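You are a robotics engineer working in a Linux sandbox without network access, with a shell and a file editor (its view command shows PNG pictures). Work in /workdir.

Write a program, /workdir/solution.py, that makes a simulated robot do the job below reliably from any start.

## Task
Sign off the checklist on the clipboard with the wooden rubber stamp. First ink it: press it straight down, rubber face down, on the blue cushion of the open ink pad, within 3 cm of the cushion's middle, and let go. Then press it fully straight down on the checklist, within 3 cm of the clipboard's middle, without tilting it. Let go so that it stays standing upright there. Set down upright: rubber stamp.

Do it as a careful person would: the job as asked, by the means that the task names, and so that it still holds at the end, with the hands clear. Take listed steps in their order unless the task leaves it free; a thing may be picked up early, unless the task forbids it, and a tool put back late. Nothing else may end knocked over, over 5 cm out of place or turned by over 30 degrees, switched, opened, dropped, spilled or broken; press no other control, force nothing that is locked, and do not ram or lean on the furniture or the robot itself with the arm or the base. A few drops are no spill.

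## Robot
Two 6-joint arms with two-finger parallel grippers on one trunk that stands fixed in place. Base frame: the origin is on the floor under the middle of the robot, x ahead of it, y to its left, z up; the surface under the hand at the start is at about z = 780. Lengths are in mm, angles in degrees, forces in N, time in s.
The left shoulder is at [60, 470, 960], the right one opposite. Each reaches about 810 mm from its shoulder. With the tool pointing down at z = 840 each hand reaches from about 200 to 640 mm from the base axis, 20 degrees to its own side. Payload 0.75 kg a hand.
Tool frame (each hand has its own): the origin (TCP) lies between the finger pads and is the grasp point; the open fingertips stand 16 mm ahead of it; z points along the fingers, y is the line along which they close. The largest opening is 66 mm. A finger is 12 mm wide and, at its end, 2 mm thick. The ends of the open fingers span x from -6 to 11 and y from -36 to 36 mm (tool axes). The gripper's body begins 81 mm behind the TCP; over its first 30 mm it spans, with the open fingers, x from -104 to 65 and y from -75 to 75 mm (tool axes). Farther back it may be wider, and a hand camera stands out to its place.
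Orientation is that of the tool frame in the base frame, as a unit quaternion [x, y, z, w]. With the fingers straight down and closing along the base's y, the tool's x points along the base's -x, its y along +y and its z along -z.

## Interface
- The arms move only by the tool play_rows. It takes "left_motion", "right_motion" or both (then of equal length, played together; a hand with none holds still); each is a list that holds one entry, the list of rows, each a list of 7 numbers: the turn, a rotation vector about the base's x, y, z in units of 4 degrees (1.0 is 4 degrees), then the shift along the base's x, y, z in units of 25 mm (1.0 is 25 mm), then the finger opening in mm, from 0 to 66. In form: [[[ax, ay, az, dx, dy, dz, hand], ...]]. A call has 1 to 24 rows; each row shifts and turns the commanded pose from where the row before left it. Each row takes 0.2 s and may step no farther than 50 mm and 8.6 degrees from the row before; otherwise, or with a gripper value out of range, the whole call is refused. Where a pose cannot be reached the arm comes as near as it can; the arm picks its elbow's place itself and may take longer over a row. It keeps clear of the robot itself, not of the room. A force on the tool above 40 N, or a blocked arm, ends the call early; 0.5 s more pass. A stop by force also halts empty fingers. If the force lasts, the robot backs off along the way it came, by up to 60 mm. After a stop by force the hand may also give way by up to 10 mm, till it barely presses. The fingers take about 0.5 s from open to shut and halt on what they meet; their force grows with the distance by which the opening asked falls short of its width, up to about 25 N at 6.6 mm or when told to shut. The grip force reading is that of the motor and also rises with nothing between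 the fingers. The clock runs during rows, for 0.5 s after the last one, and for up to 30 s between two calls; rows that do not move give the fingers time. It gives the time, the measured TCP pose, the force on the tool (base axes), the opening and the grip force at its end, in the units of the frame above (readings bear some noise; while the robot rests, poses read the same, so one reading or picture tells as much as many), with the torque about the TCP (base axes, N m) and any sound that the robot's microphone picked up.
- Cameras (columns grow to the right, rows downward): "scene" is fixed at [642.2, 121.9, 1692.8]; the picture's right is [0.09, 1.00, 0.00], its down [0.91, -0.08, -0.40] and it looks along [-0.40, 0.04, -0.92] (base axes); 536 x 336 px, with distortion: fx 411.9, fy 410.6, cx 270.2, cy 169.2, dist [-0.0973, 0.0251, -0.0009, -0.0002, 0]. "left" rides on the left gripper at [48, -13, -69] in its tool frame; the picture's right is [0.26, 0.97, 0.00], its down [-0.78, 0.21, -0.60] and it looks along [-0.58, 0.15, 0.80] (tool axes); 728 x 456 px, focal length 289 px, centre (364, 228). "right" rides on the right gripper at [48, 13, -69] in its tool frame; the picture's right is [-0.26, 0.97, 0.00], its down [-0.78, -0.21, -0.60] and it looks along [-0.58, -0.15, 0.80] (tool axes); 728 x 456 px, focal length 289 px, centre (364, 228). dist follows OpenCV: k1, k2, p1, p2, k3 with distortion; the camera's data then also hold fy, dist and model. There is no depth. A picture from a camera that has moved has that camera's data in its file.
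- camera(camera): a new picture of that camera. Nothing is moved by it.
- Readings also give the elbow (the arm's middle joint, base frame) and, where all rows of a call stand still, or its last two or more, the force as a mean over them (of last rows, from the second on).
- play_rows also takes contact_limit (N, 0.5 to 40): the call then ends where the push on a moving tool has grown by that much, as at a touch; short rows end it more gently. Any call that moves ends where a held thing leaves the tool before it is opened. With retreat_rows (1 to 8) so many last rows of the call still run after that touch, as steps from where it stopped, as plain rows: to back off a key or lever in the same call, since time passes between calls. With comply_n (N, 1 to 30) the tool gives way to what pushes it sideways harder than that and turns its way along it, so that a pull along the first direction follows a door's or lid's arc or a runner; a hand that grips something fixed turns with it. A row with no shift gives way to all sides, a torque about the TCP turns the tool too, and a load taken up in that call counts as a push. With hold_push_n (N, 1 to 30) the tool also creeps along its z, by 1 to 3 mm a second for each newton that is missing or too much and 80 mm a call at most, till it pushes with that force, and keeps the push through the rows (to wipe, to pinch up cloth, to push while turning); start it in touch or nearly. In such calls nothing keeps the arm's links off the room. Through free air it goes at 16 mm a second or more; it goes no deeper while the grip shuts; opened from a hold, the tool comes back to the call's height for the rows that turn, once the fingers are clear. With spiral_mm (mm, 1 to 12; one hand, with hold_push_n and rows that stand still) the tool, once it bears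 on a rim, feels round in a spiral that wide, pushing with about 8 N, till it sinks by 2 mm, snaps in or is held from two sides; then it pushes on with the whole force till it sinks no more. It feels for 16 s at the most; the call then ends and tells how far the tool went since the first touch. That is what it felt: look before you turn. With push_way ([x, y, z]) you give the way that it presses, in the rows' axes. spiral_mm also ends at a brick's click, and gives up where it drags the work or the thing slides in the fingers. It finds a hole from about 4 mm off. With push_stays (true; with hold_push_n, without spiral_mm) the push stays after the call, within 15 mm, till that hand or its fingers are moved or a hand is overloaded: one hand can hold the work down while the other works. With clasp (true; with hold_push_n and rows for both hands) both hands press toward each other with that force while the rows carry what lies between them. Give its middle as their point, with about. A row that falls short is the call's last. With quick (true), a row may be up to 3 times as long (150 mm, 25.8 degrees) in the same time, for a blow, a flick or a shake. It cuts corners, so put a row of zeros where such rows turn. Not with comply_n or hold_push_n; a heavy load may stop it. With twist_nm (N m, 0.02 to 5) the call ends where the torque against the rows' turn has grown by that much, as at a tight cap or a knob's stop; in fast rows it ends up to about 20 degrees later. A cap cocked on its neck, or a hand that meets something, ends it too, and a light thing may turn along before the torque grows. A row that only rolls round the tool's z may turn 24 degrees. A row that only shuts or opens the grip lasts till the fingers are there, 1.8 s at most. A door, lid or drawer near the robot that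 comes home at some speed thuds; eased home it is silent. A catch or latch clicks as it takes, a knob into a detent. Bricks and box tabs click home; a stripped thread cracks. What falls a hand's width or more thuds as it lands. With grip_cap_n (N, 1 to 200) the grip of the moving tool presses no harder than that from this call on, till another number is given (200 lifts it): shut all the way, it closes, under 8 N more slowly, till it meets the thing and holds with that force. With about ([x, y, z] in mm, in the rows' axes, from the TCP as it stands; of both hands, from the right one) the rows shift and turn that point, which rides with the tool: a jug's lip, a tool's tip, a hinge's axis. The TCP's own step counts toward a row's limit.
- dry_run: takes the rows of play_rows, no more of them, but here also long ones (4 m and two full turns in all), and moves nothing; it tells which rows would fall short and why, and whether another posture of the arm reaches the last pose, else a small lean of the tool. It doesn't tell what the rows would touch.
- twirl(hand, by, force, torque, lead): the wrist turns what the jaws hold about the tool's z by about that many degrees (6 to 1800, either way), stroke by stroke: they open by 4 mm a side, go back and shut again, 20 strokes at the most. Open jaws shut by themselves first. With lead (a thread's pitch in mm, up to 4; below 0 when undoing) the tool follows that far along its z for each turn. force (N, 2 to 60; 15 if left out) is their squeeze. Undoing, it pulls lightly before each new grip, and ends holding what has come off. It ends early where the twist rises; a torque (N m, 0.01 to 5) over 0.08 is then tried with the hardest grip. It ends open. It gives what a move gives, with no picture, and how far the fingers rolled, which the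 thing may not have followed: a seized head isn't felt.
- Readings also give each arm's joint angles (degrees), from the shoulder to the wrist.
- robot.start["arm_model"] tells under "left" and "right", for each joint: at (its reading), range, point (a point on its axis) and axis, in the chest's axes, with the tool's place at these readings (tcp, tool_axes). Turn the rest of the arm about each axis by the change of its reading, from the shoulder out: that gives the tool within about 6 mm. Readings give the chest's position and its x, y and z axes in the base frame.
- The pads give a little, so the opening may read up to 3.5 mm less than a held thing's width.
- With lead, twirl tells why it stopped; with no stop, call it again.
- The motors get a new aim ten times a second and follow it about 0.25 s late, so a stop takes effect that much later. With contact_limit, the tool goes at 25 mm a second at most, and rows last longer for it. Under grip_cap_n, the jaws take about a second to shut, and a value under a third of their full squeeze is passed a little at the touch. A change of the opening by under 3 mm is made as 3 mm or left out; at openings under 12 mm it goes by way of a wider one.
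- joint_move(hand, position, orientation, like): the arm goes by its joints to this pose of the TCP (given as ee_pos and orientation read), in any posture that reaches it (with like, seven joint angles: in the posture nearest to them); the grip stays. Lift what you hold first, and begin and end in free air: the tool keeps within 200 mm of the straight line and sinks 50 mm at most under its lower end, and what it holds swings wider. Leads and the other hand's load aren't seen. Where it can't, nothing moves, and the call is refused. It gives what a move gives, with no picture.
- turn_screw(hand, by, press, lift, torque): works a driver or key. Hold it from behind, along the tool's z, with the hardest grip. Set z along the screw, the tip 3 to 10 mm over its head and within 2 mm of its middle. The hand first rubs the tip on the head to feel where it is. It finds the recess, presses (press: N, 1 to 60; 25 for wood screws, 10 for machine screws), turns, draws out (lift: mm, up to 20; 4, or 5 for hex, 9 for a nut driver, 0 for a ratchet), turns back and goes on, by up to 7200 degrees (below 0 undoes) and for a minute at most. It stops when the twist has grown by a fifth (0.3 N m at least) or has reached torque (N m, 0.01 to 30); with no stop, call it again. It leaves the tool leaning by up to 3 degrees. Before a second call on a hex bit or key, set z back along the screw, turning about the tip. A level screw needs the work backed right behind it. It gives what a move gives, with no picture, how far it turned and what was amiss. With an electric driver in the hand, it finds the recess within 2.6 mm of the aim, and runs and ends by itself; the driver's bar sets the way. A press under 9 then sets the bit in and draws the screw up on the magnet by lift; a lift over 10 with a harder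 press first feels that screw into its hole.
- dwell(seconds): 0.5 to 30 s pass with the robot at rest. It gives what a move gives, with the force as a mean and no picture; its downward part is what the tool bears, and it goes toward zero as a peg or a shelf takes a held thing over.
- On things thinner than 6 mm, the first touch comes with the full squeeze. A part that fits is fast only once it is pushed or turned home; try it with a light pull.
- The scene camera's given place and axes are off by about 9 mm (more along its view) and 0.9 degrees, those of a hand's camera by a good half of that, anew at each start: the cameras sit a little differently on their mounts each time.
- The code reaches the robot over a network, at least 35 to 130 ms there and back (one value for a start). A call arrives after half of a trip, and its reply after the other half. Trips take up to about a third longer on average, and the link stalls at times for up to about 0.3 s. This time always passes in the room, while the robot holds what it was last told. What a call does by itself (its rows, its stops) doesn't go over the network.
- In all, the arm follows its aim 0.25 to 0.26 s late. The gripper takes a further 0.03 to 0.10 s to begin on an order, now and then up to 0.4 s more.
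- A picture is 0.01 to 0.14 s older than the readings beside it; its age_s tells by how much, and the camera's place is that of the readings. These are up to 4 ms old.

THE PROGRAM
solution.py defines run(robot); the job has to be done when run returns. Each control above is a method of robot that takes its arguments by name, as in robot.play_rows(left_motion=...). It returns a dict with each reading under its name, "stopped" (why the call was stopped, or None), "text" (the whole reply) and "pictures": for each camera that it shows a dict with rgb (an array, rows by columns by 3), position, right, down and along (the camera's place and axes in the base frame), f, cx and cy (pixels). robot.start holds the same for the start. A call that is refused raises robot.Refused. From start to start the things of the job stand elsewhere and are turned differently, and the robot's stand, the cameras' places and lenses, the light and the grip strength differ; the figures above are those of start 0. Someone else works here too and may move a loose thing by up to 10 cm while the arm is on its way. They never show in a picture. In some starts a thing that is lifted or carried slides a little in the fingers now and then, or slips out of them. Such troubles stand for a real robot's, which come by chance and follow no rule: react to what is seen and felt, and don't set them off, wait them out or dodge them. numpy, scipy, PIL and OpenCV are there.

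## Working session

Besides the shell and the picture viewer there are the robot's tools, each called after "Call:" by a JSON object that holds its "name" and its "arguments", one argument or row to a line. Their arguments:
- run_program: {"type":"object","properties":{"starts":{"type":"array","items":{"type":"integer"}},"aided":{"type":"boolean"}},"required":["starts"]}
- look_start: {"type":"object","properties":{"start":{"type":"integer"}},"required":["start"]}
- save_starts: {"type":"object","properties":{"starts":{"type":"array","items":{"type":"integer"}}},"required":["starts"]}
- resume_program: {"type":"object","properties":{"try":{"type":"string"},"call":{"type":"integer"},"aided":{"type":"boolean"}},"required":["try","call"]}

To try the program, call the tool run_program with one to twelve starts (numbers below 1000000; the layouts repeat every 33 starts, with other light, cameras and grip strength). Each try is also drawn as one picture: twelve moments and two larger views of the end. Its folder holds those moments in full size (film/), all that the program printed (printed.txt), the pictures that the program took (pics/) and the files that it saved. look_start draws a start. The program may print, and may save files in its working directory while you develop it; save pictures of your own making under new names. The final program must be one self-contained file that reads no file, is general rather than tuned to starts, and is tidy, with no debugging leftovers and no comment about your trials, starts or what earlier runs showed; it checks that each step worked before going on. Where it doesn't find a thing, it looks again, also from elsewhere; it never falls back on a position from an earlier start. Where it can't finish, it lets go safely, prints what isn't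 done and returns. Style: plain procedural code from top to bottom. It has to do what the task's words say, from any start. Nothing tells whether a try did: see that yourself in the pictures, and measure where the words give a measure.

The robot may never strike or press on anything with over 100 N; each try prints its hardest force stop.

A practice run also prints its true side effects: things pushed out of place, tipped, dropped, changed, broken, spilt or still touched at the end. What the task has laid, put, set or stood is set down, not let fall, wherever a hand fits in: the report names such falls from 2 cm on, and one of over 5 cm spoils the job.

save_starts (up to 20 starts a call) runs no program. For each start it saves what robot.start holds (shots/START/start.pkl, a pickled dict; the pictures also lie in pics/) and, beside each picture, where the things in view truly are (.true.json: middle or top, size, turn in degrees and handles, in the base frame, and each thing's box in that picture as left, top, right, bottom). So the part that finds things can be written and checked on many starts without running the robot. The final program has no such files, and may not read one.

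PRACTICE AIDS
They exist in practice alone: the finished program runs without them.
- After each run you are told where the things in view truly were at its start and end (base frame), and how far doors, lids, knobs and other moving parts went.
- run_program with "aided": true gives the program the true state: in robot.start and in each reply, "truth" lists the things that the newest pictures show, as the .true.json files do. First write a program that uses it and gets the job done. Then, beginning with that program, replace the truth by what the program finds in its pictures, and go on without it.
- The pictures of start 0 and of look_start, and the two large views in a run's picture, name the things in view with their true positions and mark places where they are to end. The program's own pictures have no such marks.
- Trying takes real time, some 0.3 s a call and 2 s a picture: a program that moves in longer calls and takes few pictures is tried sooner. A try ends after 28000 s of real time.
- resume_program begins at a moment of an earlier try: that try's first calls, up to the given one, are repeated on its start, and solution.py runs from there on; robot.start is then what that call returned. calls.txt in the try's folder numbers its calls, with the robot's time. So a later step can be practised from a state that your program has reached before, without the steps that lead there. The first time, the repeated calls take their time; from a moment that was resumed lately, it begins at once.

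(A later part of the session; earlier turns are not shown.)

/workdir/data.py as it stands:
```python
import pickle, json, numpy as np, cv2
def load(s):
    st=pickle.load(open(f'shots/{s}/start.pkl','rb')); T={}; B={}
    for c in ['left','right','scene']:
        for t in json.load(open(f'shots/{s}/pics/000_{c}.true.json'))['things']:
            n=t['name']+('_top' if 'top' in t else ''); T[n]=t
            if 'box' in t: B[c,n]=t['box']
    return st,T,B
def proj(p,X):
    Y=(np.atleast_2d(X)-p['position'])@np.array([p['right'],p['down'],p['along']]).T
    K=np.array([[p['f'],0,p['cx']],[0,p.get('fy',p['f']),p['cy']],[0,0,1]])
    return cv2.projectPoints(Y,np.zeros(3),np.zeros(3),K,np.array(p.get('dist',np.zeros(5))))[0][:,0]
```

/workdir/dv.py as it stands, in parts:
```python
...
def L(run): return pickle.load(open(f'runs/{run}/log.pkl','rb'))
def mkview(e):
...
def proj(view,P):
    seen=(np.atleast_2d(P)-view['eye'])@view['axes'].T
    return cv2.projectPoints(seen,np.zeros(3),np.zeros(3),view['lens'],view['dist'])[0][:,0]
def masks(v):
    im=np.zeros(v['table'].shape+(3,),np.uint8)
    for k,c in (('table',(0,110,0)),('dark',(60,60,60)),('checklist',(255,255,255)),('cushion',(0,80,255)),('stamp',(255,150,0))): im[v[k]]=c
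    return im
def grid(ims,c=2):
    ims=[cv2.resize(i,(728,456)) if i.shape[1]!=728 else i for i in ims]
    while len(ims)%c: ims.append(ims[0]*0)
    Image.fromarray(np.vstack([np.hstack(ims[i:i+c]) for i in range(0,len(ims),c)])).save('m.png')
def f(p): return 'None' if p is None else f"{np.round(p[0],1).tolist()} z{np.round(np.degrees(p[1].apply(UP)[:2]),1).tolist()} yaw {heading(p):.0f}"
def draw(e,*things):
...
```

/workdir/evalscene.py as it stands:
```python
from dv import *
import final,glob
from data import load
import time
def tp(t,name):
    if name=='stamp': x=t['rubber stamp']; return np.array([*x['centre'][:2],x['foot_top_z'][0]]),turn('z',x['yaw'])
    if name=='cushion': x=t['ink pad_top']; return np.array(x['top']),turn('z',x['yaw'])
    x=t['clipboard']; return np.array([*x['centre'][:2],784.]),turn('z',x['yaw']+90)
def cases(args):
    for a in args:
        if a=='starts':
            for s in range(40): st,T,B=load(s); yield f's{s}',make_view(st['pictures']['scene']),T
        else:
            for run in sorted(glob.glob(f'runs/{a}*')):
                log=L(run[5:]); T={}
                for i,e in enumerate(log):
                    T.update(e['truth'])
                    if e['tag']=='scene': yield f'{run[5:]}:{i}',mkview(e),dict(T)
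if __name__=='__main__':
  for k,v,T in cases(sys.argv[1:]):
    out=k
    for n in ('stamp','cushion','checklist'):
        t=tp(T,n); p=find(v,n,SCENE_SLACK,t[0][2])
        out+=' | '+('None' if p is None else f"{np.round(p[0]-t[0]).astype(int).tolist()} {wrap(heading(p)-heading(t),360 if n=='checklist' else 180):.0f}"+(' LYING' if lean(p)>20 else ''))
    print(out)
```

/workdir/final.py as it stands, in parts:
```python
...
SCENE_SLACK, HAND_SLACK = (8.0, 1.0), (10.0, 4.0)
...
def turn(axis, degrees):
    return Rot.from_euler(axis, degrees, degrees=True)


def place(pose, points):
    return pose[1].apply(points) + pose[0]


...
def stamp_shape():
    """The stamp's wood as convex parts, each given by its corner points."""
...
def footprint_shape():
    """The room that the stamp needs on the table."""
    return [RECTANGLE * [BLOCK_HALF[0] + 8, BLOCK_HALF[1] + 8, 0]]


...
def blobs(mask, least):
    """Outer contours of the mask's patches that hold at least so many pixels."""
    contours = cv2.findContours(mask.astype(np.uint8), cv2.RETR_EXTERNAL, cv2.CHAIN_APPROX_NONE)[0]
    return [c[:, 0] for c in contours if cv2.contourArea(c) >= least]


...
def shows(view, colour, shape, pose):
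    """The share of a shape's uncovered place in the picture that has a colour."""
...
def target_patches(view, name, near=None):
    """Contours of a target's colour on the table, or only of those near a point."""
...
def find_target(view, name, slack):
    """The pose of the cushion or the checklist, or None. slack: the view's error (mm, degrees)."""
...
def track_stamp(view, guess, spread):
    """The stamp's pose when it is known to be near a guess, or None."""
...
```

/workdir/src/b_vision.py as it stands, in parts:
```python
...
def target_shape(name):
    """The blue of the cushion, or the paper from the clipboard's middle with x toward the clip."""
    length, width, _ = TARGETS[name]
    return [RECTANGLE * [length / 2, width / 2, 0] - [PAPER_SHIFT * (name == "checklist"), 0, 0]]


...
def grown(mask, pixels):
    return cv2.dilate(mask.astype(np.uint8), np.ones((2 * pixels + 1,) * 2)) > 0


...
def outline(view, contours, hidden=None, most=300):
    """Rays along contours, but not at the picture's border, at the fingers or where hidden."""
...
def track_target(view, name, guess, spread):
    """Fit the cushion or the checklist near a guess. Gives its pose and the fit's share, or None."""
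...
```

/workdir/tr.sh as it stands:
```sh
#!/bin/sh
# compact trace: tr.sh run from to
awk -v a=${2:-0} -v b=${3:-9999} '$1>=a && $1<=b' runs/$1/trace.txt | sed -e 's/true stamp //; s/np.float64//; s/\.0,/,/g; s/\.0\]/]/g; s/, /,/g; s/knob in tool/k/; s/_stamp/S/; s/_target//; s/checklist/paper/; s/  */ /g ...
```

```bash
cd /workdir && ./tr.sh 011_start4 0 130 | cut -c1-260; echo; ./tr.sh 011_start7 40 150 | cut -c1-260
```

```text
 7.2 PIC 0 scene [518,-72,819] yaw -90.0 tilt 0 | findS [516.9,-64.5,784.6] z[-0.1,0] yaw 89 | find cushion [365,-152.3,792.2] z[-0,-0.1] yaw 174 | plan_transfer right tilt 25 cost 39 grip [518,-64,851] end [365,-152,794] 174
 11.9 PIC 1 right [518,-72,819] yaw -90.0 tilt 0 | mount_error [-2.2 1.1 2.3]
 13.2 PIC 2 right [518,-72,819] yaw -90.0 tilt 0 | findS [520.9,-68.4,780.9] z[-4,2.9] yaw 90
 16.7 PIC 3 right [518,-72,819] yaw -90.0 tilt 0 | trackS [521.8,-69.7,779] z[-4,2.8] yaw 92 k [3.7,-1.3,49.1] [-22.3,4.4]
 18.4 PIC 4 right [518,-72,819] yaw -90.0 tilt 0 | trackS [519.9,-69.1,778.5] z[-3.9,3.1] yaw 90 k [1.2,1.5,2] [-21.8,4.5] | as_surveyed True [-1.1,-1.3,-0] | set_fingers 0.0 -> 28.1 at [519.1,-65.8,842.3]
 20.4 PIC 5 right [519,-73,819] yaw -90.0 tilt 0 | trackS [521.5,-69.9,778.5] z[-4.2,2.8] yaw 90 k [2.6,-0.4,2.1] [-21.9,4.7]
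 29.9 PIC 6 right [364,-156,873] yaw -6.0 tilt 7 | trackS [359.7,-151.5,828.2] z[2,-5] yaw 176 k [3.6,-0.4,3.3] [-16.8,5] | find cushion None | line_up None | pressed: force [-6.3,-6.2,9]
 44.5 PIC 7 right [522,-71,820] yaw -90.0 tilt 4 | trackS [527.4,-66.9,779.6] z[-8.3,1.5] yaw 93 k [3.4,-0.5,3] [-18.5,5.6] | press_down ((21.100000000000023),3.0) True at [521.6,-63.8,844.2] | set_fingers 66.0 -> 65.9 at [520.8,-65.1,843.1] | transfer cushion
 56.5 PIC 8 scene [525,-71,819] yaw -90.0 tilt 0 | findS [523.7,-63.6,784.3] z[-0.2,-0] yaw 89 | find cushion [364.6,-152.1,792.2] z[-0,-0.1] yaw 173 | plan_transfer right tilt 25 cost 41 grip [524,-63,851] end [365,-152,794] 173
 63.0 PIC 9 right [525,-71,819] yaw -90.0 tilt 0 | findS [526.4,-69.9,778.7] z[-4.1,3.1] yaw 91
 65.8 PIC 10 right [525,-71,819] yaw -90.0 tilt 0 | trackS [526.8,-69.7,777.7] z[-4,3] yaw 91 k [1.3,-1.3,48] [-23.3,5.1]
 72.6 PIC 11 right [525,-71,819] yaw -90.0 tilt 0 | trackS [525.7,-68.2,777] z[-3.6,3] yaw 91 k [-2.4,2,1.2] [-23,4.7]
 74.5 PIC 12 right [525,-71,819] yaw -90.0 tilt 0 | trackS [526.1,-67.8,777.4] z[-3.7,2.9] yaw 91 k [-0,-0.6,1.7] [-23.4,4.7]
 75.5 PIC 13 right [525,-71,819] yaw -90.0 tilt 0 | trackS [526,-68.1,777.5] z[-3.9,2.9] yaw 91 k [1.3,-2.3,1.8] [-23.7,5.1] | as_surveyed True [-1.8,-1.3,-0] | set_fingers 0.0 -> 27.7 at [522.4,-62.7,841.1]
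 77.0 PIC 14 right [524,-70,820] yaw -90.0 tilt 1 | trackS [525.9,-66.9,777.9] z[-4.8,2.9] yaw 91 k [1.7,-0.6,1.8] [-23,5.7]
 86.1 PIC 15 right [362,-157,877] yaw -8.0 tilt 4 | trackS [359.5,-156.5,831.1] z[0,0.2] yaw 174 k [1.5,-0.5,1.8] [-23.4,6.1] | find cushion None | line_up None | pressed: force [5.7,4.9,10.4]
 101.7 PIC 16 right [527,-70,819] yaw -90.0 tilt 1 | trackS [528.6,-66.8,777.1] z[-4.4,3.1] yaw 91 k [1.4,-0.7,1.9] [-24.6,5.5] | press_down ((19.5),3.0) True at [524.5,-63,840.3] | set_fingers 66.0 -> 65.9 at [523.8,-64.2,839.4] | transfer cushion False
 114.0 PIC 17 scene [527,-71,819] yaw -91.0 tilt 0 | findS [525.3,-63.1,784.6] z[-0.2,0] yaw 88 | find cushion [364.8,-152.2,792.2] z[-0,-0.1] yaw 173 | plan_transfer right tilt 25 cost 41 grip [526,-62,851] end [365,-152,794] 173
 119.5 PIC 18 right [527,-71,819] yaw -91.0 tilt 0 | findS [528.1,-69.2,778.7] z[-4,3.1] yaw 90
 122.4 PIC 19 right [527,-71,819] yaw -91.0 tilt 0 | trackS [528.6,-68.8,777.7] z[-3.9,3] yaw 91 k [1.7,-2.2,47.7] [-23.2,5.1]
 128.9 PIC 20 right [527,-71,819] yaw -91.0 tilt 0 | trackS [526.9,-67.3,777.3] z[-3.6,2.9] yaw 90 k [-3.4,1.8,-1.8] [-23.1,4.7]

 40.7 PIC 8 right [465,-160,855] yaw -24.0 tilt 5 | trackS [465.5,-164.6,813.3] z[-0.7,0.6] yaw 157 k [-0.2,-0.6,3.9] [-1,-0.3] | find cushion [467.9,-163.6,790.9] z[1.1,1.6] yaw 157 | line_up 19.265584558613565 | pressed: force [-3.1,-2.6,18.1]
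 55.1 PIC 9 right [467,-159,835] yaw -23.0 tilt 3 | trackS [466.9,-163.7,791.4] z[-0,1.8] yaw 157 k [-1.8,-0.6,5] [-2.6,-1.6] | press_down ((19.265584558613565),12.0) True at [465.5,-164.5,856.4] | set_fingers 66.0 -> 65.9 at [465.4,-164.5,856.3] | transfer cu
 67.6 PIC 10 scene [464,-161,833] yaw -23.0 tilt 0 | findS [471.2,-171.7,791.6] z[0.1,0.4] yaw 156 | find cushion [473.2,-163.3,793.8] z[-0,-0] yaw 156 | stands_on True
 67.6 PIC 11 scene [464,-161,833] yaw -23.0 tilt 0 | findS [472.3,-174.4,785.1] z[0.1,0.3] yaw -23 | find paper [434.8,203.3,783.4] z[0,-0] yaw 88 | plan_transfer None | free_spot [395. -20. 780.] | plan_transfer right tilt 10 cost 13 grip [474,-173,850] end [
 73.5 PIC 12 right [464,-161,833] yaw -23.0 tilt 0 | findS [464.2,-170.7,786.7] z[1.4,2.1] yaw -21
 75.5 PIC 13 right [464,-161,833] yaw -23.0 tilt 0 | trackS [464.9,-168.6,789.5] z[1.5,2.3] yaw -21 k [-1.8,2.5,42.1] [-12.3,1]
 80.3 PIC 14 right [464,-161,833] yaw -23.0 tilt 0 | trackS [465.3,-166.4,790.3] z[1.5,2.3] yaw -20 k [-1,1.6,0.4] [-12.4,0.6]
 82.3 PIC 15 right [464,-161,833] yaw -23.0 tilt 0 | trackS [465.2,-166.2,790.6] z[1.4,2.2] yaw -21 k [1.7,-0.8,0.8] [-11.9,0.9] | as_surveyed True [-5.5,10.5,0] | set_fingers 0.0 -> 27.7 at [468.2,-161.4,852.9]
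 83.7 PIC 16 right [463,-160,833] yaw -23.0 tilt 0 | trackS [464.6,-165.3,789.6] z[3.2,3.3] yaw -21 k [-0.2,-0.5,2.5] [-14,0.9]
 90.2 PIC 17 right [383,-2,864] yaw -17.0 tilt 5 | trackS [388.9,-7.3,821.3] z[-1.6,-1.3] yaw -15 k [1.4,-0.2,0.9] [-12.6,1.1]
 92.3 PIC 18 right [383,-4,841] yaw -17.0 tilt 3 | trackS [387.7,-9.6,798.3] z[-0.1,-0.3] yaw -15 k [1.9,-0.3,0.7] [-12.1,1.2] | line_up None | pressed: force [9.6,7.3,9.7]
 105.8 PIC 19 right [464,-158,833] yaw -24.0 tilt 0 | trackS [465.9,-164.2,789.3] z[3.4,3.8] yaw -21 k [-0.6,-0.4,2.8] [-14.8,0.9] | press_down ((19.100000000000023),3.0) True at [469.1,-160.6,852.7] | set_fingers 66.0 -> 65.6 at [468.7,-161.7,852.3] | transfe
 116.6 PIC 20 scene [464,-159,833] yaw -24.0 tilt 0 | findS [472.5,-173,784.7] z[0.1,0.4] yaw -23 | find paper [434.8,203.3,783.5] z[0,-0] yaw 88 | plan_transfer None | free_spot [395. -20. 780.] | plan_transfer right tilt 10 cost 13 grip [474,-172,850] end [3
 121.9 PIC 21 right [464,-159,833] yaw -24.0 tilt 0 | findS [464.7,-169.3,787.3] z[1.3,2.2] yaw -21
 123.9 PIC 22 right [464,-159,833] yaw -24.0 tilt 0 | trackS [465.1,-166.6,789.6] z[1.5,2.3] yaw -21 k [-3.8,2,41.3] [-12.2,0.9]
 125.5 PIC 23 right [464,-159,833] yaw -24.0 tilt 0 | trackS [465.9,-164.1,789.9] z[1.3,2.1] yaw -21 k [-0.7,0.4,1.3] [-11.9,1]
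 131.8 PIC 24 right [464,-159,833] yaw -24.0 tilt 0 | trackS [465.9,-164.4,790.3] z[1.5,2.3] yaw -21 k [-0.1,-1.2,-0.8] [-12.1,1]
 134.5 PIC 25 right [464,-159,833] yaw -24.0 tilt 0 | trackS [465.4,-164.8,790.5] z[1.5,2.4] yaw -21 k [2.3,0.4,2.4] [-12.4,1.1] | as_surveyed True [-5.5,10.8,0] | set_fingers 0.0 -> 28.5 at [470.1,-161,855.8]
 136.0 PIC 26 right [465,-159,834] yaw -24.0 tilt 0 | trackS [465.9,-165.1,789.7] z[3.6,3.5] yaw -21 k [0.8,-0.5,5.5] [-14.8,0.7]
 141.1 PIC 27 right [383,-4,863] yaw -17.0 tilt 5 | trackS [389.5,-9.5,820.1] z[-2,-1.2] yaw -15 k [2.7,-0.3,3.5] [-12.8,1.1]
 143.1 PIC 28 right [384,-2,842] yaw -17.0 tilt 3 | trackS [389.1,-8.3,799.3] z[-0.5,-0.4] yaw -15 k [3.2,-0.1,3.5] [-12.4,1.2] | line_up None
```

```bash
cd /workdir && cat > t1.py <<'E'
from dv import *
ims=[]
for run,i in (('011_start4',6),('011_start7',18)):
    e=L(run)[i]; v=mkview(e); ims+= [e['pic']['rgb'],masks(v)]
grid(ims)
E
python3 t1.py; ./tr.sh 011_start3 40 130 | cut -c1-240; echo; ./tr.sh 011_start5 40 130 | cut -c1-240
```

```text
 | pressed: force [-2.3,1.1,19.8]
 41.5 PIC 9 right [462,-435,833] yaw -35.0 tilt 0 | trackS [467,-436,791.2] z[-2.7,1.6] yaw 144 k [1,-0.4,-0.8] [3.9,1.8] | press_down ((18.328697063941036),12.0) True at [460.2,-433.8,852.2] | set_fingers 66.0 -> 65.9 at [460.2,-434.3,852.
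 50.5 PIC 10 scene [458,-436,833] yaw -36.0 tilt 0 | findS [438.5,-422.6,792.4] z[0.2,0.2] yaw -35 | find cushion [436.5,-416.9,793.1] z[0,-0] yaw 145 | stands_on True
 50.5 PIC 11 scene [458,-436,833] yaw -36.0 tilt 0 | findS [438.2,-423.8,786] z[0.1,0.1] yaw -35 | find paper [436.2,129.8,784.8] z[0.1,-0.2] yaw -75 | plan_transfer right tilt 40 cost 85 grip [438,-424,851] end [430,120,784] -30
 56.0 PIC 12 right [458,-436,833] yaw -36.0 tilt 0 | findS [455.1,-437.4,781.2] z[-1.8,-3] yaw 143
 58.8 PIC 13 right [458,-436,833] yaw -36.0 tilt 0 | trackS [455.1,-435.3,785.3] z[-2.8,-3.4] yaw 143 k [-4.6,3,41.5] [-33.2,0.5]
 61.3 PIC 14 right [458,-436,833] yaw -36.0 tilt 0 | trackS [455.4,-432.2,786.4] z[-3.5,-4.2] yaw 143 k [-1.3,3.8,1.7] [-32.6,0.3]
 67.4 PIC 15 right [458,-436,833] yaw -36.0 tilt 0 | trackS [455.3,-432.6,787.2] z[-3.7,-4.2] yaw 143 k [-0.4,0.6,0.9] [-32.4,0.6]
 68.4 PIC 16 right [458,-436,833] yaw -36.0 tilt 0 | trackS [455.4,-433,787] z[-3.3,-3.9] yaw 143 k [0.4,1.4,2.3] [-32.6,0.3] | as_surveyed True [13.6,-13.4,-0] | set_fingers 0.0 -> 28.1 at [453.5,-437.4,852]
 70.3 PIC 17 right [460,-437,834] yaw -36.0 tilt 0 | trackS [457.9,-434.9,787.6] z[-3.4,-3.6] yaw 143 k [1,-0.7,2.4] [-33.1,0.2] | move FAILED [444,106,882] at [451,-75,894.5] op 28.1 | line_up None
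 86.5 PIC 18 scene [449,-84,867] yaw -145.0 tilt 10 | has_moved False | pressed: force [-5,2.4,11]
 102.7 PIC 19 right [464,-439,833] yaw -37.0 tilt 1 | trackS [461.9,-436.1,787.1] z[-4.4,-3.7] yaw 143 k [1.4,-0.6,2] [-32.8,0.1] | press_down ((19.899999999999977),3.0) True at [456.3,-438,851.3] | set_fingers 66.0 -> 65.9 at [455.8,-438.4
 111.8 PIC 20 scene [464,-439,833] yaw -37.0 tilt 0 | findS [444.7,-426.9,786.1] z[0.1,0.1] yaw -35 | find paper [436.2,129.9,784.7] z[0.1,-0.2] yaw -75 | plan_transfer right tilt 40 cost 85 grip [445,-427,851] end [430,120,784] -30
 116.5 PIC 21 right [464,-439,833] yaw -37.0 tilt 0 | findS [461.8,-440.3,781.3] z[-2.6,-3] yaw 141
 119.3 PIC 22 right [464,-439,833] yaw -37.0 tilt 0 | trackS [462,-438.3,785.4] z[-3.3,-3.3] yaw 142 k [-3.2,4,42] [-33,1]
 121.7 PIC 23 right [464,-439,833] yaw -37.0 tilt 0 | trackS [461.7,-435.7,786.9] z[-3.4,-3.8] yaw 142 k [-0.6,2.4,2.2] [-32.8,0.6]
 127.6 PIC 24 right [464,-439,833] yaw -37.0 tilt 0 | trackS [461.9,-435.5,787] z[-3.4,-3.9] yaw 142 k [-1.8,-0.5,1.5] [-32.8,1.1]

 | pressed: force [-4.3,-2.8,29.1]
 41.4 PIC 8 right [319,-351,833] yaw -32.0 tilt 0 | trackS [319.3,-348.7,792.6] z[-1.2,-2.2] yaw 146 k [2.9,0.1,-0.4] [1.3,-0.9] | press_down ((21.916192233538258),12.0) True at [317.5,-350,853.7] | set_fingers 66.0 -> 65.8 at [316.8,-350.2
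 49.4 PIC 9 scene [316,-352,833] yaw -32.0 tilt 0 | findS [338.4,-374.9,791.2] z[-0.3,0.1] yaw -32 | find cushion [340.3,-375.3,793.1] z[0,-0] yaw 145 | stands_on True
 49.4 PIC 10 scene [316,-352,833] yaw -32.0 tilt 0 | findS [340.8,-376.2,784.7] z[-0.3,0.1] yaw -32 | find paper [412.3,168.9,785.3] z[-0.3,0.1] yaw -88 | plan_transfer right tilt 45 cost 106 grip [341,-376,851] end [406,158,784] -60
 55.4 PIC 11 right [316,-352,833] yaw -32.0 tilt 0 | findS [323.1,-344.7,796.4] z[-0.7,-0.2] yaw 135
 59.4 PIC 12 right [316,-352,833] yaw -32.0 tilt 0 | trackS [320.3,-348.4,796.2] z[-1,-1.4] yaw 138 k [5.8,1.6,42.5] [-39.5,1.5]
 64.9 PIC 13 right [316,-352,833] yaw -32.0 tilt 0 | trackS [319.2,-349.4,795.5] z[-0.7,-1.5] yaw 138 k [3,0.5,1] [-39.4,0.5] | as_surveyed True [-22.3,25.2,0] | set_fingers 0.0 -> 27.8 at [320.7,-349.2,859.8]
 66.3 PIC 14 right [317,-352,833] yaw -32.0 tilt 0 | trackS [320.5,-349.2,795.8] z[-0.5,-1.6] yaw 138 k [3.2,-0.1,0.8] [-39.4,0] | move FAILED [384,182,883] at [364.7,8.8,884.9] op 27.8 | line_up None
 87.5 PIC 15 scene [360,13,864] yaw -160.0 tilt 0 | has_moved False | pressed: force [-4.3,-3.7,14.5]
 109.5 PIC 16 right [319,-352,833] yaw -34.0 tilt 0 | trackS [322,-349.6,795.5] z[-0.6,-1.4] yaw 138 k [3.1,-0.1,0.8] [-39.7,0.1] | press_down ((17.800000000000068),3.0) True at [322.2,-349.6,859.1] | set_fingers 66.0 -> 65.8 at [321.8,-349
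 118.9 PIC 17 scene [318,-352,833] yaw -34.0 tilt 0 | findS [343.8,-376.1,784.6] z[-0.3,0.1] yaw -32 | find paper [412.2,168.8,785.3] z[-0.3,0.1] yaw -88 | plan_transfer right tilt 45 cost 106 grip [344,-376,851] end [406,158,784] -60
 124.3 PIC 18 right [318,-352,833] yaw -34.0 tilt 0 | findS [326.2,-345.7,797.3] z[-1.4,-0.7] yaw 131
 128.3 PIC 19 right [318,-352,833] yaw -34.0 tilt 0 | trackS [322.9,-348.4,796.4] z[-1.2,-1.6] yaw 136 k [4.3,0.5,42.5] [-39.1,1.6]
```

View /workdir/m.png

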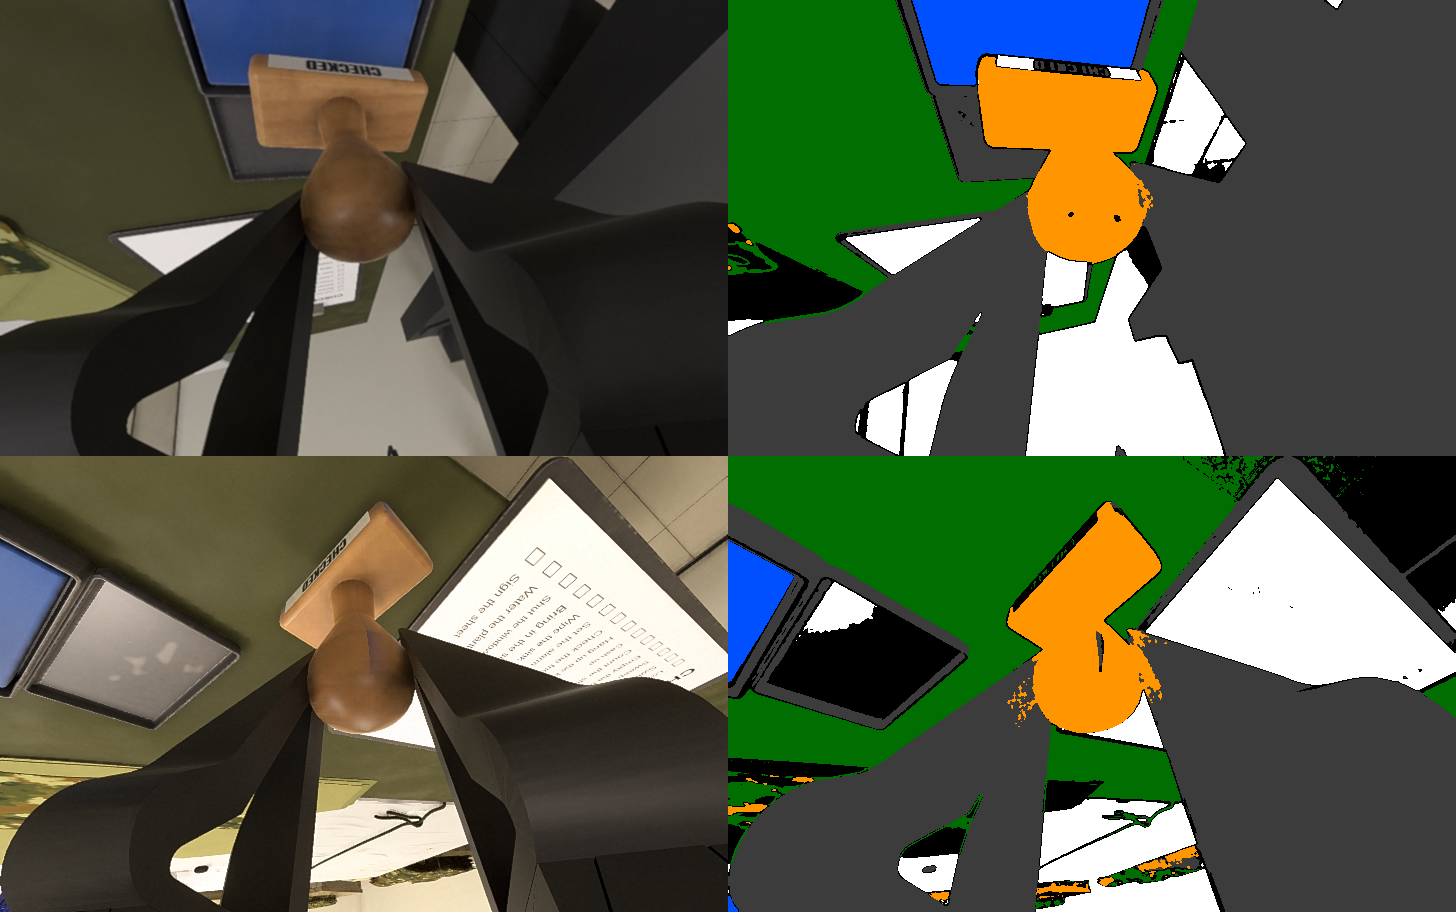

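```bash
cd /workdir && awk '$1>=69 && $1<=88' runs/011_start3/moves.txt | cut -c1-200; echo; awk '$1>=66 && $1<=88' runs/011_start5/moves.txt | cut -c1-200; python3 - <<'E'
from dv import *
for run,i in (('011_start3',17),('011_start3',18),('011_start5',14),('011_start5',15)):
    r=L(run)[i]['read']; print(run,i,r['right_joint angles'],r['right_ee_pos'],r['right_elbow'],Rot.from_quat(r['right_orientation']).as_matrix().T.round(2).tolist()); print(r['text'][:300] if 'text' in r else '')
import pickle
st=pickle.load(open('shots/0/start.pkl','rb')); 
for j in st['arm_model']['right']['joints'] if 'joints' in st['arm_model']['right'] else st['arm_model']['right'].items(): print(j)
E
```

```text
70.3 right 2 [0. 0. 0.] [453.5, -437.4, 852.0] [5.0, -2.7, -2.0] 28.1 [21.6 29.8]  T [460.0, -437.0, 834.0] -36.0 tilt 0
72.0 right 4 [ 0.  0. 38.] [453.8, -438.3, 887.2] [0.9, 2.2, -10.8] 28.1 [21.6 29.6]  T [460.0, -438.0, 868.0] -36.0 tilt 0
81.6 right 55 [ -9.5 544.8  -4.7] [451.5, -75.1, 893.7] [-6.1, -11.2, 1.7] 28.1 [ 18.1 -30.3]  T [449.0, -85.0, 867.0] -145.0 tilt 10
82.4 right 19 [ -7.2 181.6 -11.2] [451.5, -75.0, 893.8] [-6.5, -11.6, 1.2] 28.1 [ 18.1 -30.3]  T [449.0, -85.0, 867.0] -145.0 tilt 10
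83.2 right 19 [ -7.2 181.5 -11.3] [451.4, -74.9, 893.9] [-5.7, -9.7, 1.3] 28.1 [ 18.2 -30.3]  T [449.0, -84.0, 867.0] -145.0 tilt 10
84.0 right 19 [ -7.1 181.4 -11.4] [451.4, -74.9, 894.0] [-4.9, -8.3, 1.9] 28.1 [ 18.2 -30.3]  T [449.0, -84.0, 867.0] -145.0 tilt 10
84.8 right 19 [ -7.1 181.4 -11.5] [451.4, -74.8, 894.1] [-4.4, -9.6, 2.3] 28.1 [ 18.2 -30.3]  T [449.0, -84.0, 867.0] -145.0 tilt 10
85.7 right 19 [ -7.1 181.3 -11.6] [451.0, -75.1, 894.4] [-4.6, -9.1, 1.2] 28.1 [ 18.2 -30.3]  T [449.0, -84.0, 867.0] -145.0 tilt 10
86.5 right 19 [ -6.7 181.6 -11.9] [451.0, -75.0, 894.5] [-4.0, -9.1, 2.5] 28.1 [ 18.3 -30.2]  T [449.0, -84.0, 867.0] -145.0 tilt 10

66.3 right 2 [0. 0. 0.] [320.7, -349.2, 859.8] [-3.8, 1.6, 0.7] 27.8 [ 1.2 40.6]  T [317.0, -352.0, 833.0] -32.0 tilt 0
67.9 right 4 [ 0.  0. 38.] [320.1, -349.5, 891.8] [0.5, 1.6, -12.4] 27.8 [ 0.6 40.6]  T [317.0, -353.0, 865.0] -32.0 tilt 1
73.5 right 62 [ 63.6 531.4  -9. ] [339.8, -213.7, 897.6] [-7.2, -8.6, 1.9] 27.8 [28.7 27. ]  T [335.0, -214.0, 874.0] -76.0 tilt 2
75.0 right 46 [ 43.9 395.6 -14.8] [340.3, -212.4, 897.8] [-8.1, -9.2, 1.3] 27.8 [28.6 27. ]  T [336.0, -213.0, 874.0] -77.0 tilt 2
76.6 right 46 [ 43.4 394.3 -15. ] [340.5, -212.1, 898.0] [-5.9, -8.1, 1.6] 27.8 [28.6 27. ]  T [336.0, -212.0, 874.0] -77.0 tilt 1
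78.2 right 46 [ 43.2 394.  -15.2] [340.8, -211.9, 898.2] [-5.9, -7.1, 1.2] 27.8 [28.7 27.1]  T [336.0, -212.0, 874.0] -77.0 tilt 1
79.8 right 46 [ 42.9 393.8 -15.4] [340.8, -211.7, 898.0] [-6.9, -9.7, 1.2] 27.8 [28.6 26.9]  T [336.0, -212.0, 874.0] -77.0 tilt 2
86.7 right 46 [ 42.9 393.6 -15.2] [364.9, 8.2, 884.8] [-8.3, -26.6, -0.6] 27.8 [ 31.1 -24.9]  T [361.0, 13.0, 864.0] -159.0 tilt 1
87.5 right 21 [ 18.8 173.7  -2. ] [364.7, 8.8, 884.9] [-8.1, -24.4, 0.1] 27.8 [ 30.8 -24.9]  T [360.0, 13.0, 864.0] -160.0 tilt 0
011_start3 17 [-12.6, 14.6, 0.0, 125.4, 63.3, 41.3, -117.7] [453.5, -437.4, 852.0] [190.0, -499.0, 1235.0] [[-0.44, -0.63, -0.64], [-0.82, 0.58, -0.01], [0.38, 0.52, -0.77]]
clock: 70.3
left_ee_pos: [276.3, 639.9, 1070.5]
left_orientation: [-0.001, 1.0, -0.012, 0.003]
left_force: [-1.6, -1.1, 0.2]
left_mean force: [-0.72, -0.62, 0.01]
left_torque: [-0.01, -0.01, 0.03]
left_opening: 65.9
left_finger_force: 0.1
left_joint angles: [-39.1, -15.5, 0.0, 104.5, 1.3, 91.7, -39.
011_start3 18 [56.8, 68.2, 0.0, 15.1, -36.5, 111.0, 101.7] [451.0, -75.0, 894.5] [225.1, -217.7, 1016.0] [[-0.48, 0.63, -0.61], [0.82, 0.57, -0.05], [0.32, -0.53, -0.79]]
clock: 86.5
left_ee_pos: [276.3, 639.9, 1070.3]
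left_orientation: [-0.001, 1.0, -0.012, 0.003]
left_force: [-0.8, -0.5, -0.4]
left_torque: [-0.01, -0.03, 0.01]
left_opening: 65.9
left_finger_force: 0.0
left_joint angles: [-39.1, -15.5, 0.0, 104.5, 1.3, 91.7, -39.0]
left_elbow: [42.9, 456.0, 1265.0]

011_start5 14 [-4.6, 6.4, 0.0, 140.4, 59.6, 55.1, -138.6] [320.7, -349.2, 859.8] [152.0, -477.0, 1252.1] [[-0.02, -0.71, -0.71], [-1.0, 0.03, -0.0], [0.02, 0.71, -0.71]]
clock: 66.3
left_ee_pos: [279.3, 639.0, 1068.3]
left_orientation: [-0.002, 1.0, -0.013, 0.003]
left_force: [-0.2, -1.0, 0.3]
left_mean force: [-0.67, -0.68, -0.05]
left_torque: [-0.02, -0.01, 0.01]
left_opening: 65.9
left_finger_force: 0.0
left_joint angles: [-38.7, -15.1, 0.0, 104.5, 1.4, 91.3, -38
011_start5 15 [70.8, 66.9, 0.0, 21.9, 137.7, -104.4, -77.9] [364.7, 8.8, 884.9] [158.0, -186.9, 1023.0] [[-0.58, 0.43, -0.69], [0.61, 0.79, -0.02], [0.54, -0.44, -0.72]]
clock: 87.5
left_ee_pos: [279.4, 639.3, 1068.0]
left_orientation: [-0.002, 1.0, -0.014, 0.003]
left_force: [-1.0, -0.7, 0.0]
left_torque: [0.04, 0.02, 0.04]
left_opening: 65.9
left_finger_force: 0.0
left_joint angles: [-38.7, -15.0, 0.0, 104.5, 1.4, 91.3, -38.5]
left_elbow: [43.9, 456.9, 1264.9]
rig
('at', [61.53, 23.24, 0.0, 61.86, 0.02, 95.67, 61.51])
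('range', [[-175.0, 175.0], [-104.0, 70.0], [0.0, 0.0], [2.0, 178.0], [-175.0, 175.0], [-105.0, 126.0], [-175.0, 175.0]])
('point', [[60.0, -470.0, -48.1], [60.0, -470.0, 0.0], [60.0, -470.0, 0.0], [142.5, -317.8, 252.2], [237.5, -142.7, 269.2], [285.0, -55.1, 277.8], [284.3, -56.3, 173.0]])
('axis', [[0.0, 0.0, 1.0], [-0.879, 0.4767, 0.0], [0.0, 0.0, 0.0], [-0.879, 0.4767, 0.0], [0.475, 0.8758, 0.0854], [-0.8791, 0.4767, 0.0004], [-0.0067, -0.0116, -0.9999]])
('slides', [False, False, False, False, False, False, False])
('tcp', [283.8, -57.4, 78.1])
('tool_axes', [[-1.0, 0.0005, 0.0059], [0.0004, 0.9999, -0.0116], [-0.0059, -0.0116, -0.9999]])
```

```bash
cd /workdir && cat > t1.py <<'E'
from evalscene import *
import final
log=L('011_start4'); e=log[6]; v=mkview(e); T={}
for x in log[:7]: T.update(x['truth'])
p=track_stamp(v,(np.array([359.7,-151.5,828.2]),turn('z',176)),(4,2,6,6,6,6)); v['covers']+=[place(p,q) for q in stamp_shape()]
print([len(c) for c in target_patches(v,'cushion')],[len(c) for c in blobs(v['cushion'],40)])
ff=final.fit
def fit2(view,shape,way,guess,*a,**k):
    r=ff(view,shape,way,guess,*a,**k); print(len(way),f(guess),'->',f(r[0]),round(r[1],2),shows(view,'table',shape,r[0])); return r
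final.fit=fit2
print(f(find_target(v,'cushion',HAND_SLACK)), f(tp(T,'cushion')))
final.fit=ff
e=L('011_start7')[18]; v=mkview(e)
p=track_stamp(v,(np.array([387.7,-9.6,798.3]),turn('z',-15)),(4,2,6,6,6,6)); v['covers']+=[place(p,q) for q in stamp_shape()]
print(shows(v,'table',footprint_shape(),(np.array([389.5,-9.5,780]),turn('z',-15))))
E
python3 t1.py
```

```text
[598] [598]
241 [370.0, -165.0, 794.0] z[0.0, 0.0] yaw 0 -> [370.2, -171.7, 793.5] z[-0.8, 0.3] yaw 9 0.31 0.0
241 [370.0, -165.0, 794.0] z[0.0, 0.0] yaw 90 -> [360.1, -156.3, 796.2] z[0.3, 0.0] yaw 50 0.11 0.01098901098901099
None [364.0, -161.0, 794.0] z[0.0, 0.0] yaw -6
0.8918918918918919
```

```bash
cd /workdir && cat >> t1.py <<'E'
e=log[6]; v=mkview(e)
p=track_stamp(v,(np.array([359.7,-151.5,828.2]),turn('z',176)),(4,2,6,6,6,6)); v['covers']+=[place(p,q) for q in stamp_shape()]
hidden = grown(v["stamp"], 4) | ~grown(v["rim"], 3)
way = outline(v, target_patches(v, 'cushion'), hidden)
ims=[]
for pose in ((np.array([370.2,-171.7,793.5]),turn('z',9)),(np.array([361,-157,791]),turn('z',-6))):
    im=draw(e,(target_shape('cushion'),pose))
    for u in proj(v,v['eye']+100*way): cv2.circle(im,tuple(u.astype(int).tolist()),1,(255,0,255),-1)
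    ims.append(im)
grid(ims)
print(f(track_target(v,'cushion',pose,(10,10,5,3,3,5))[0]))
E
python3 t1.py | tail -1
```

```text
0.8918918918918919Traceback (most recent call last):
  File "/workdir/t1.py", line 26, in <module>
    print(f(track_target(v,'cushion',pose,(10,10,5,3,3,5))[0]))
            ~~~~~~~~~~~~~~~~~~~~~~~~~~~~~~~~~~~~~~~~~~~~~~^^^
TypeError: 'NoneType' object is not subscriptable
```

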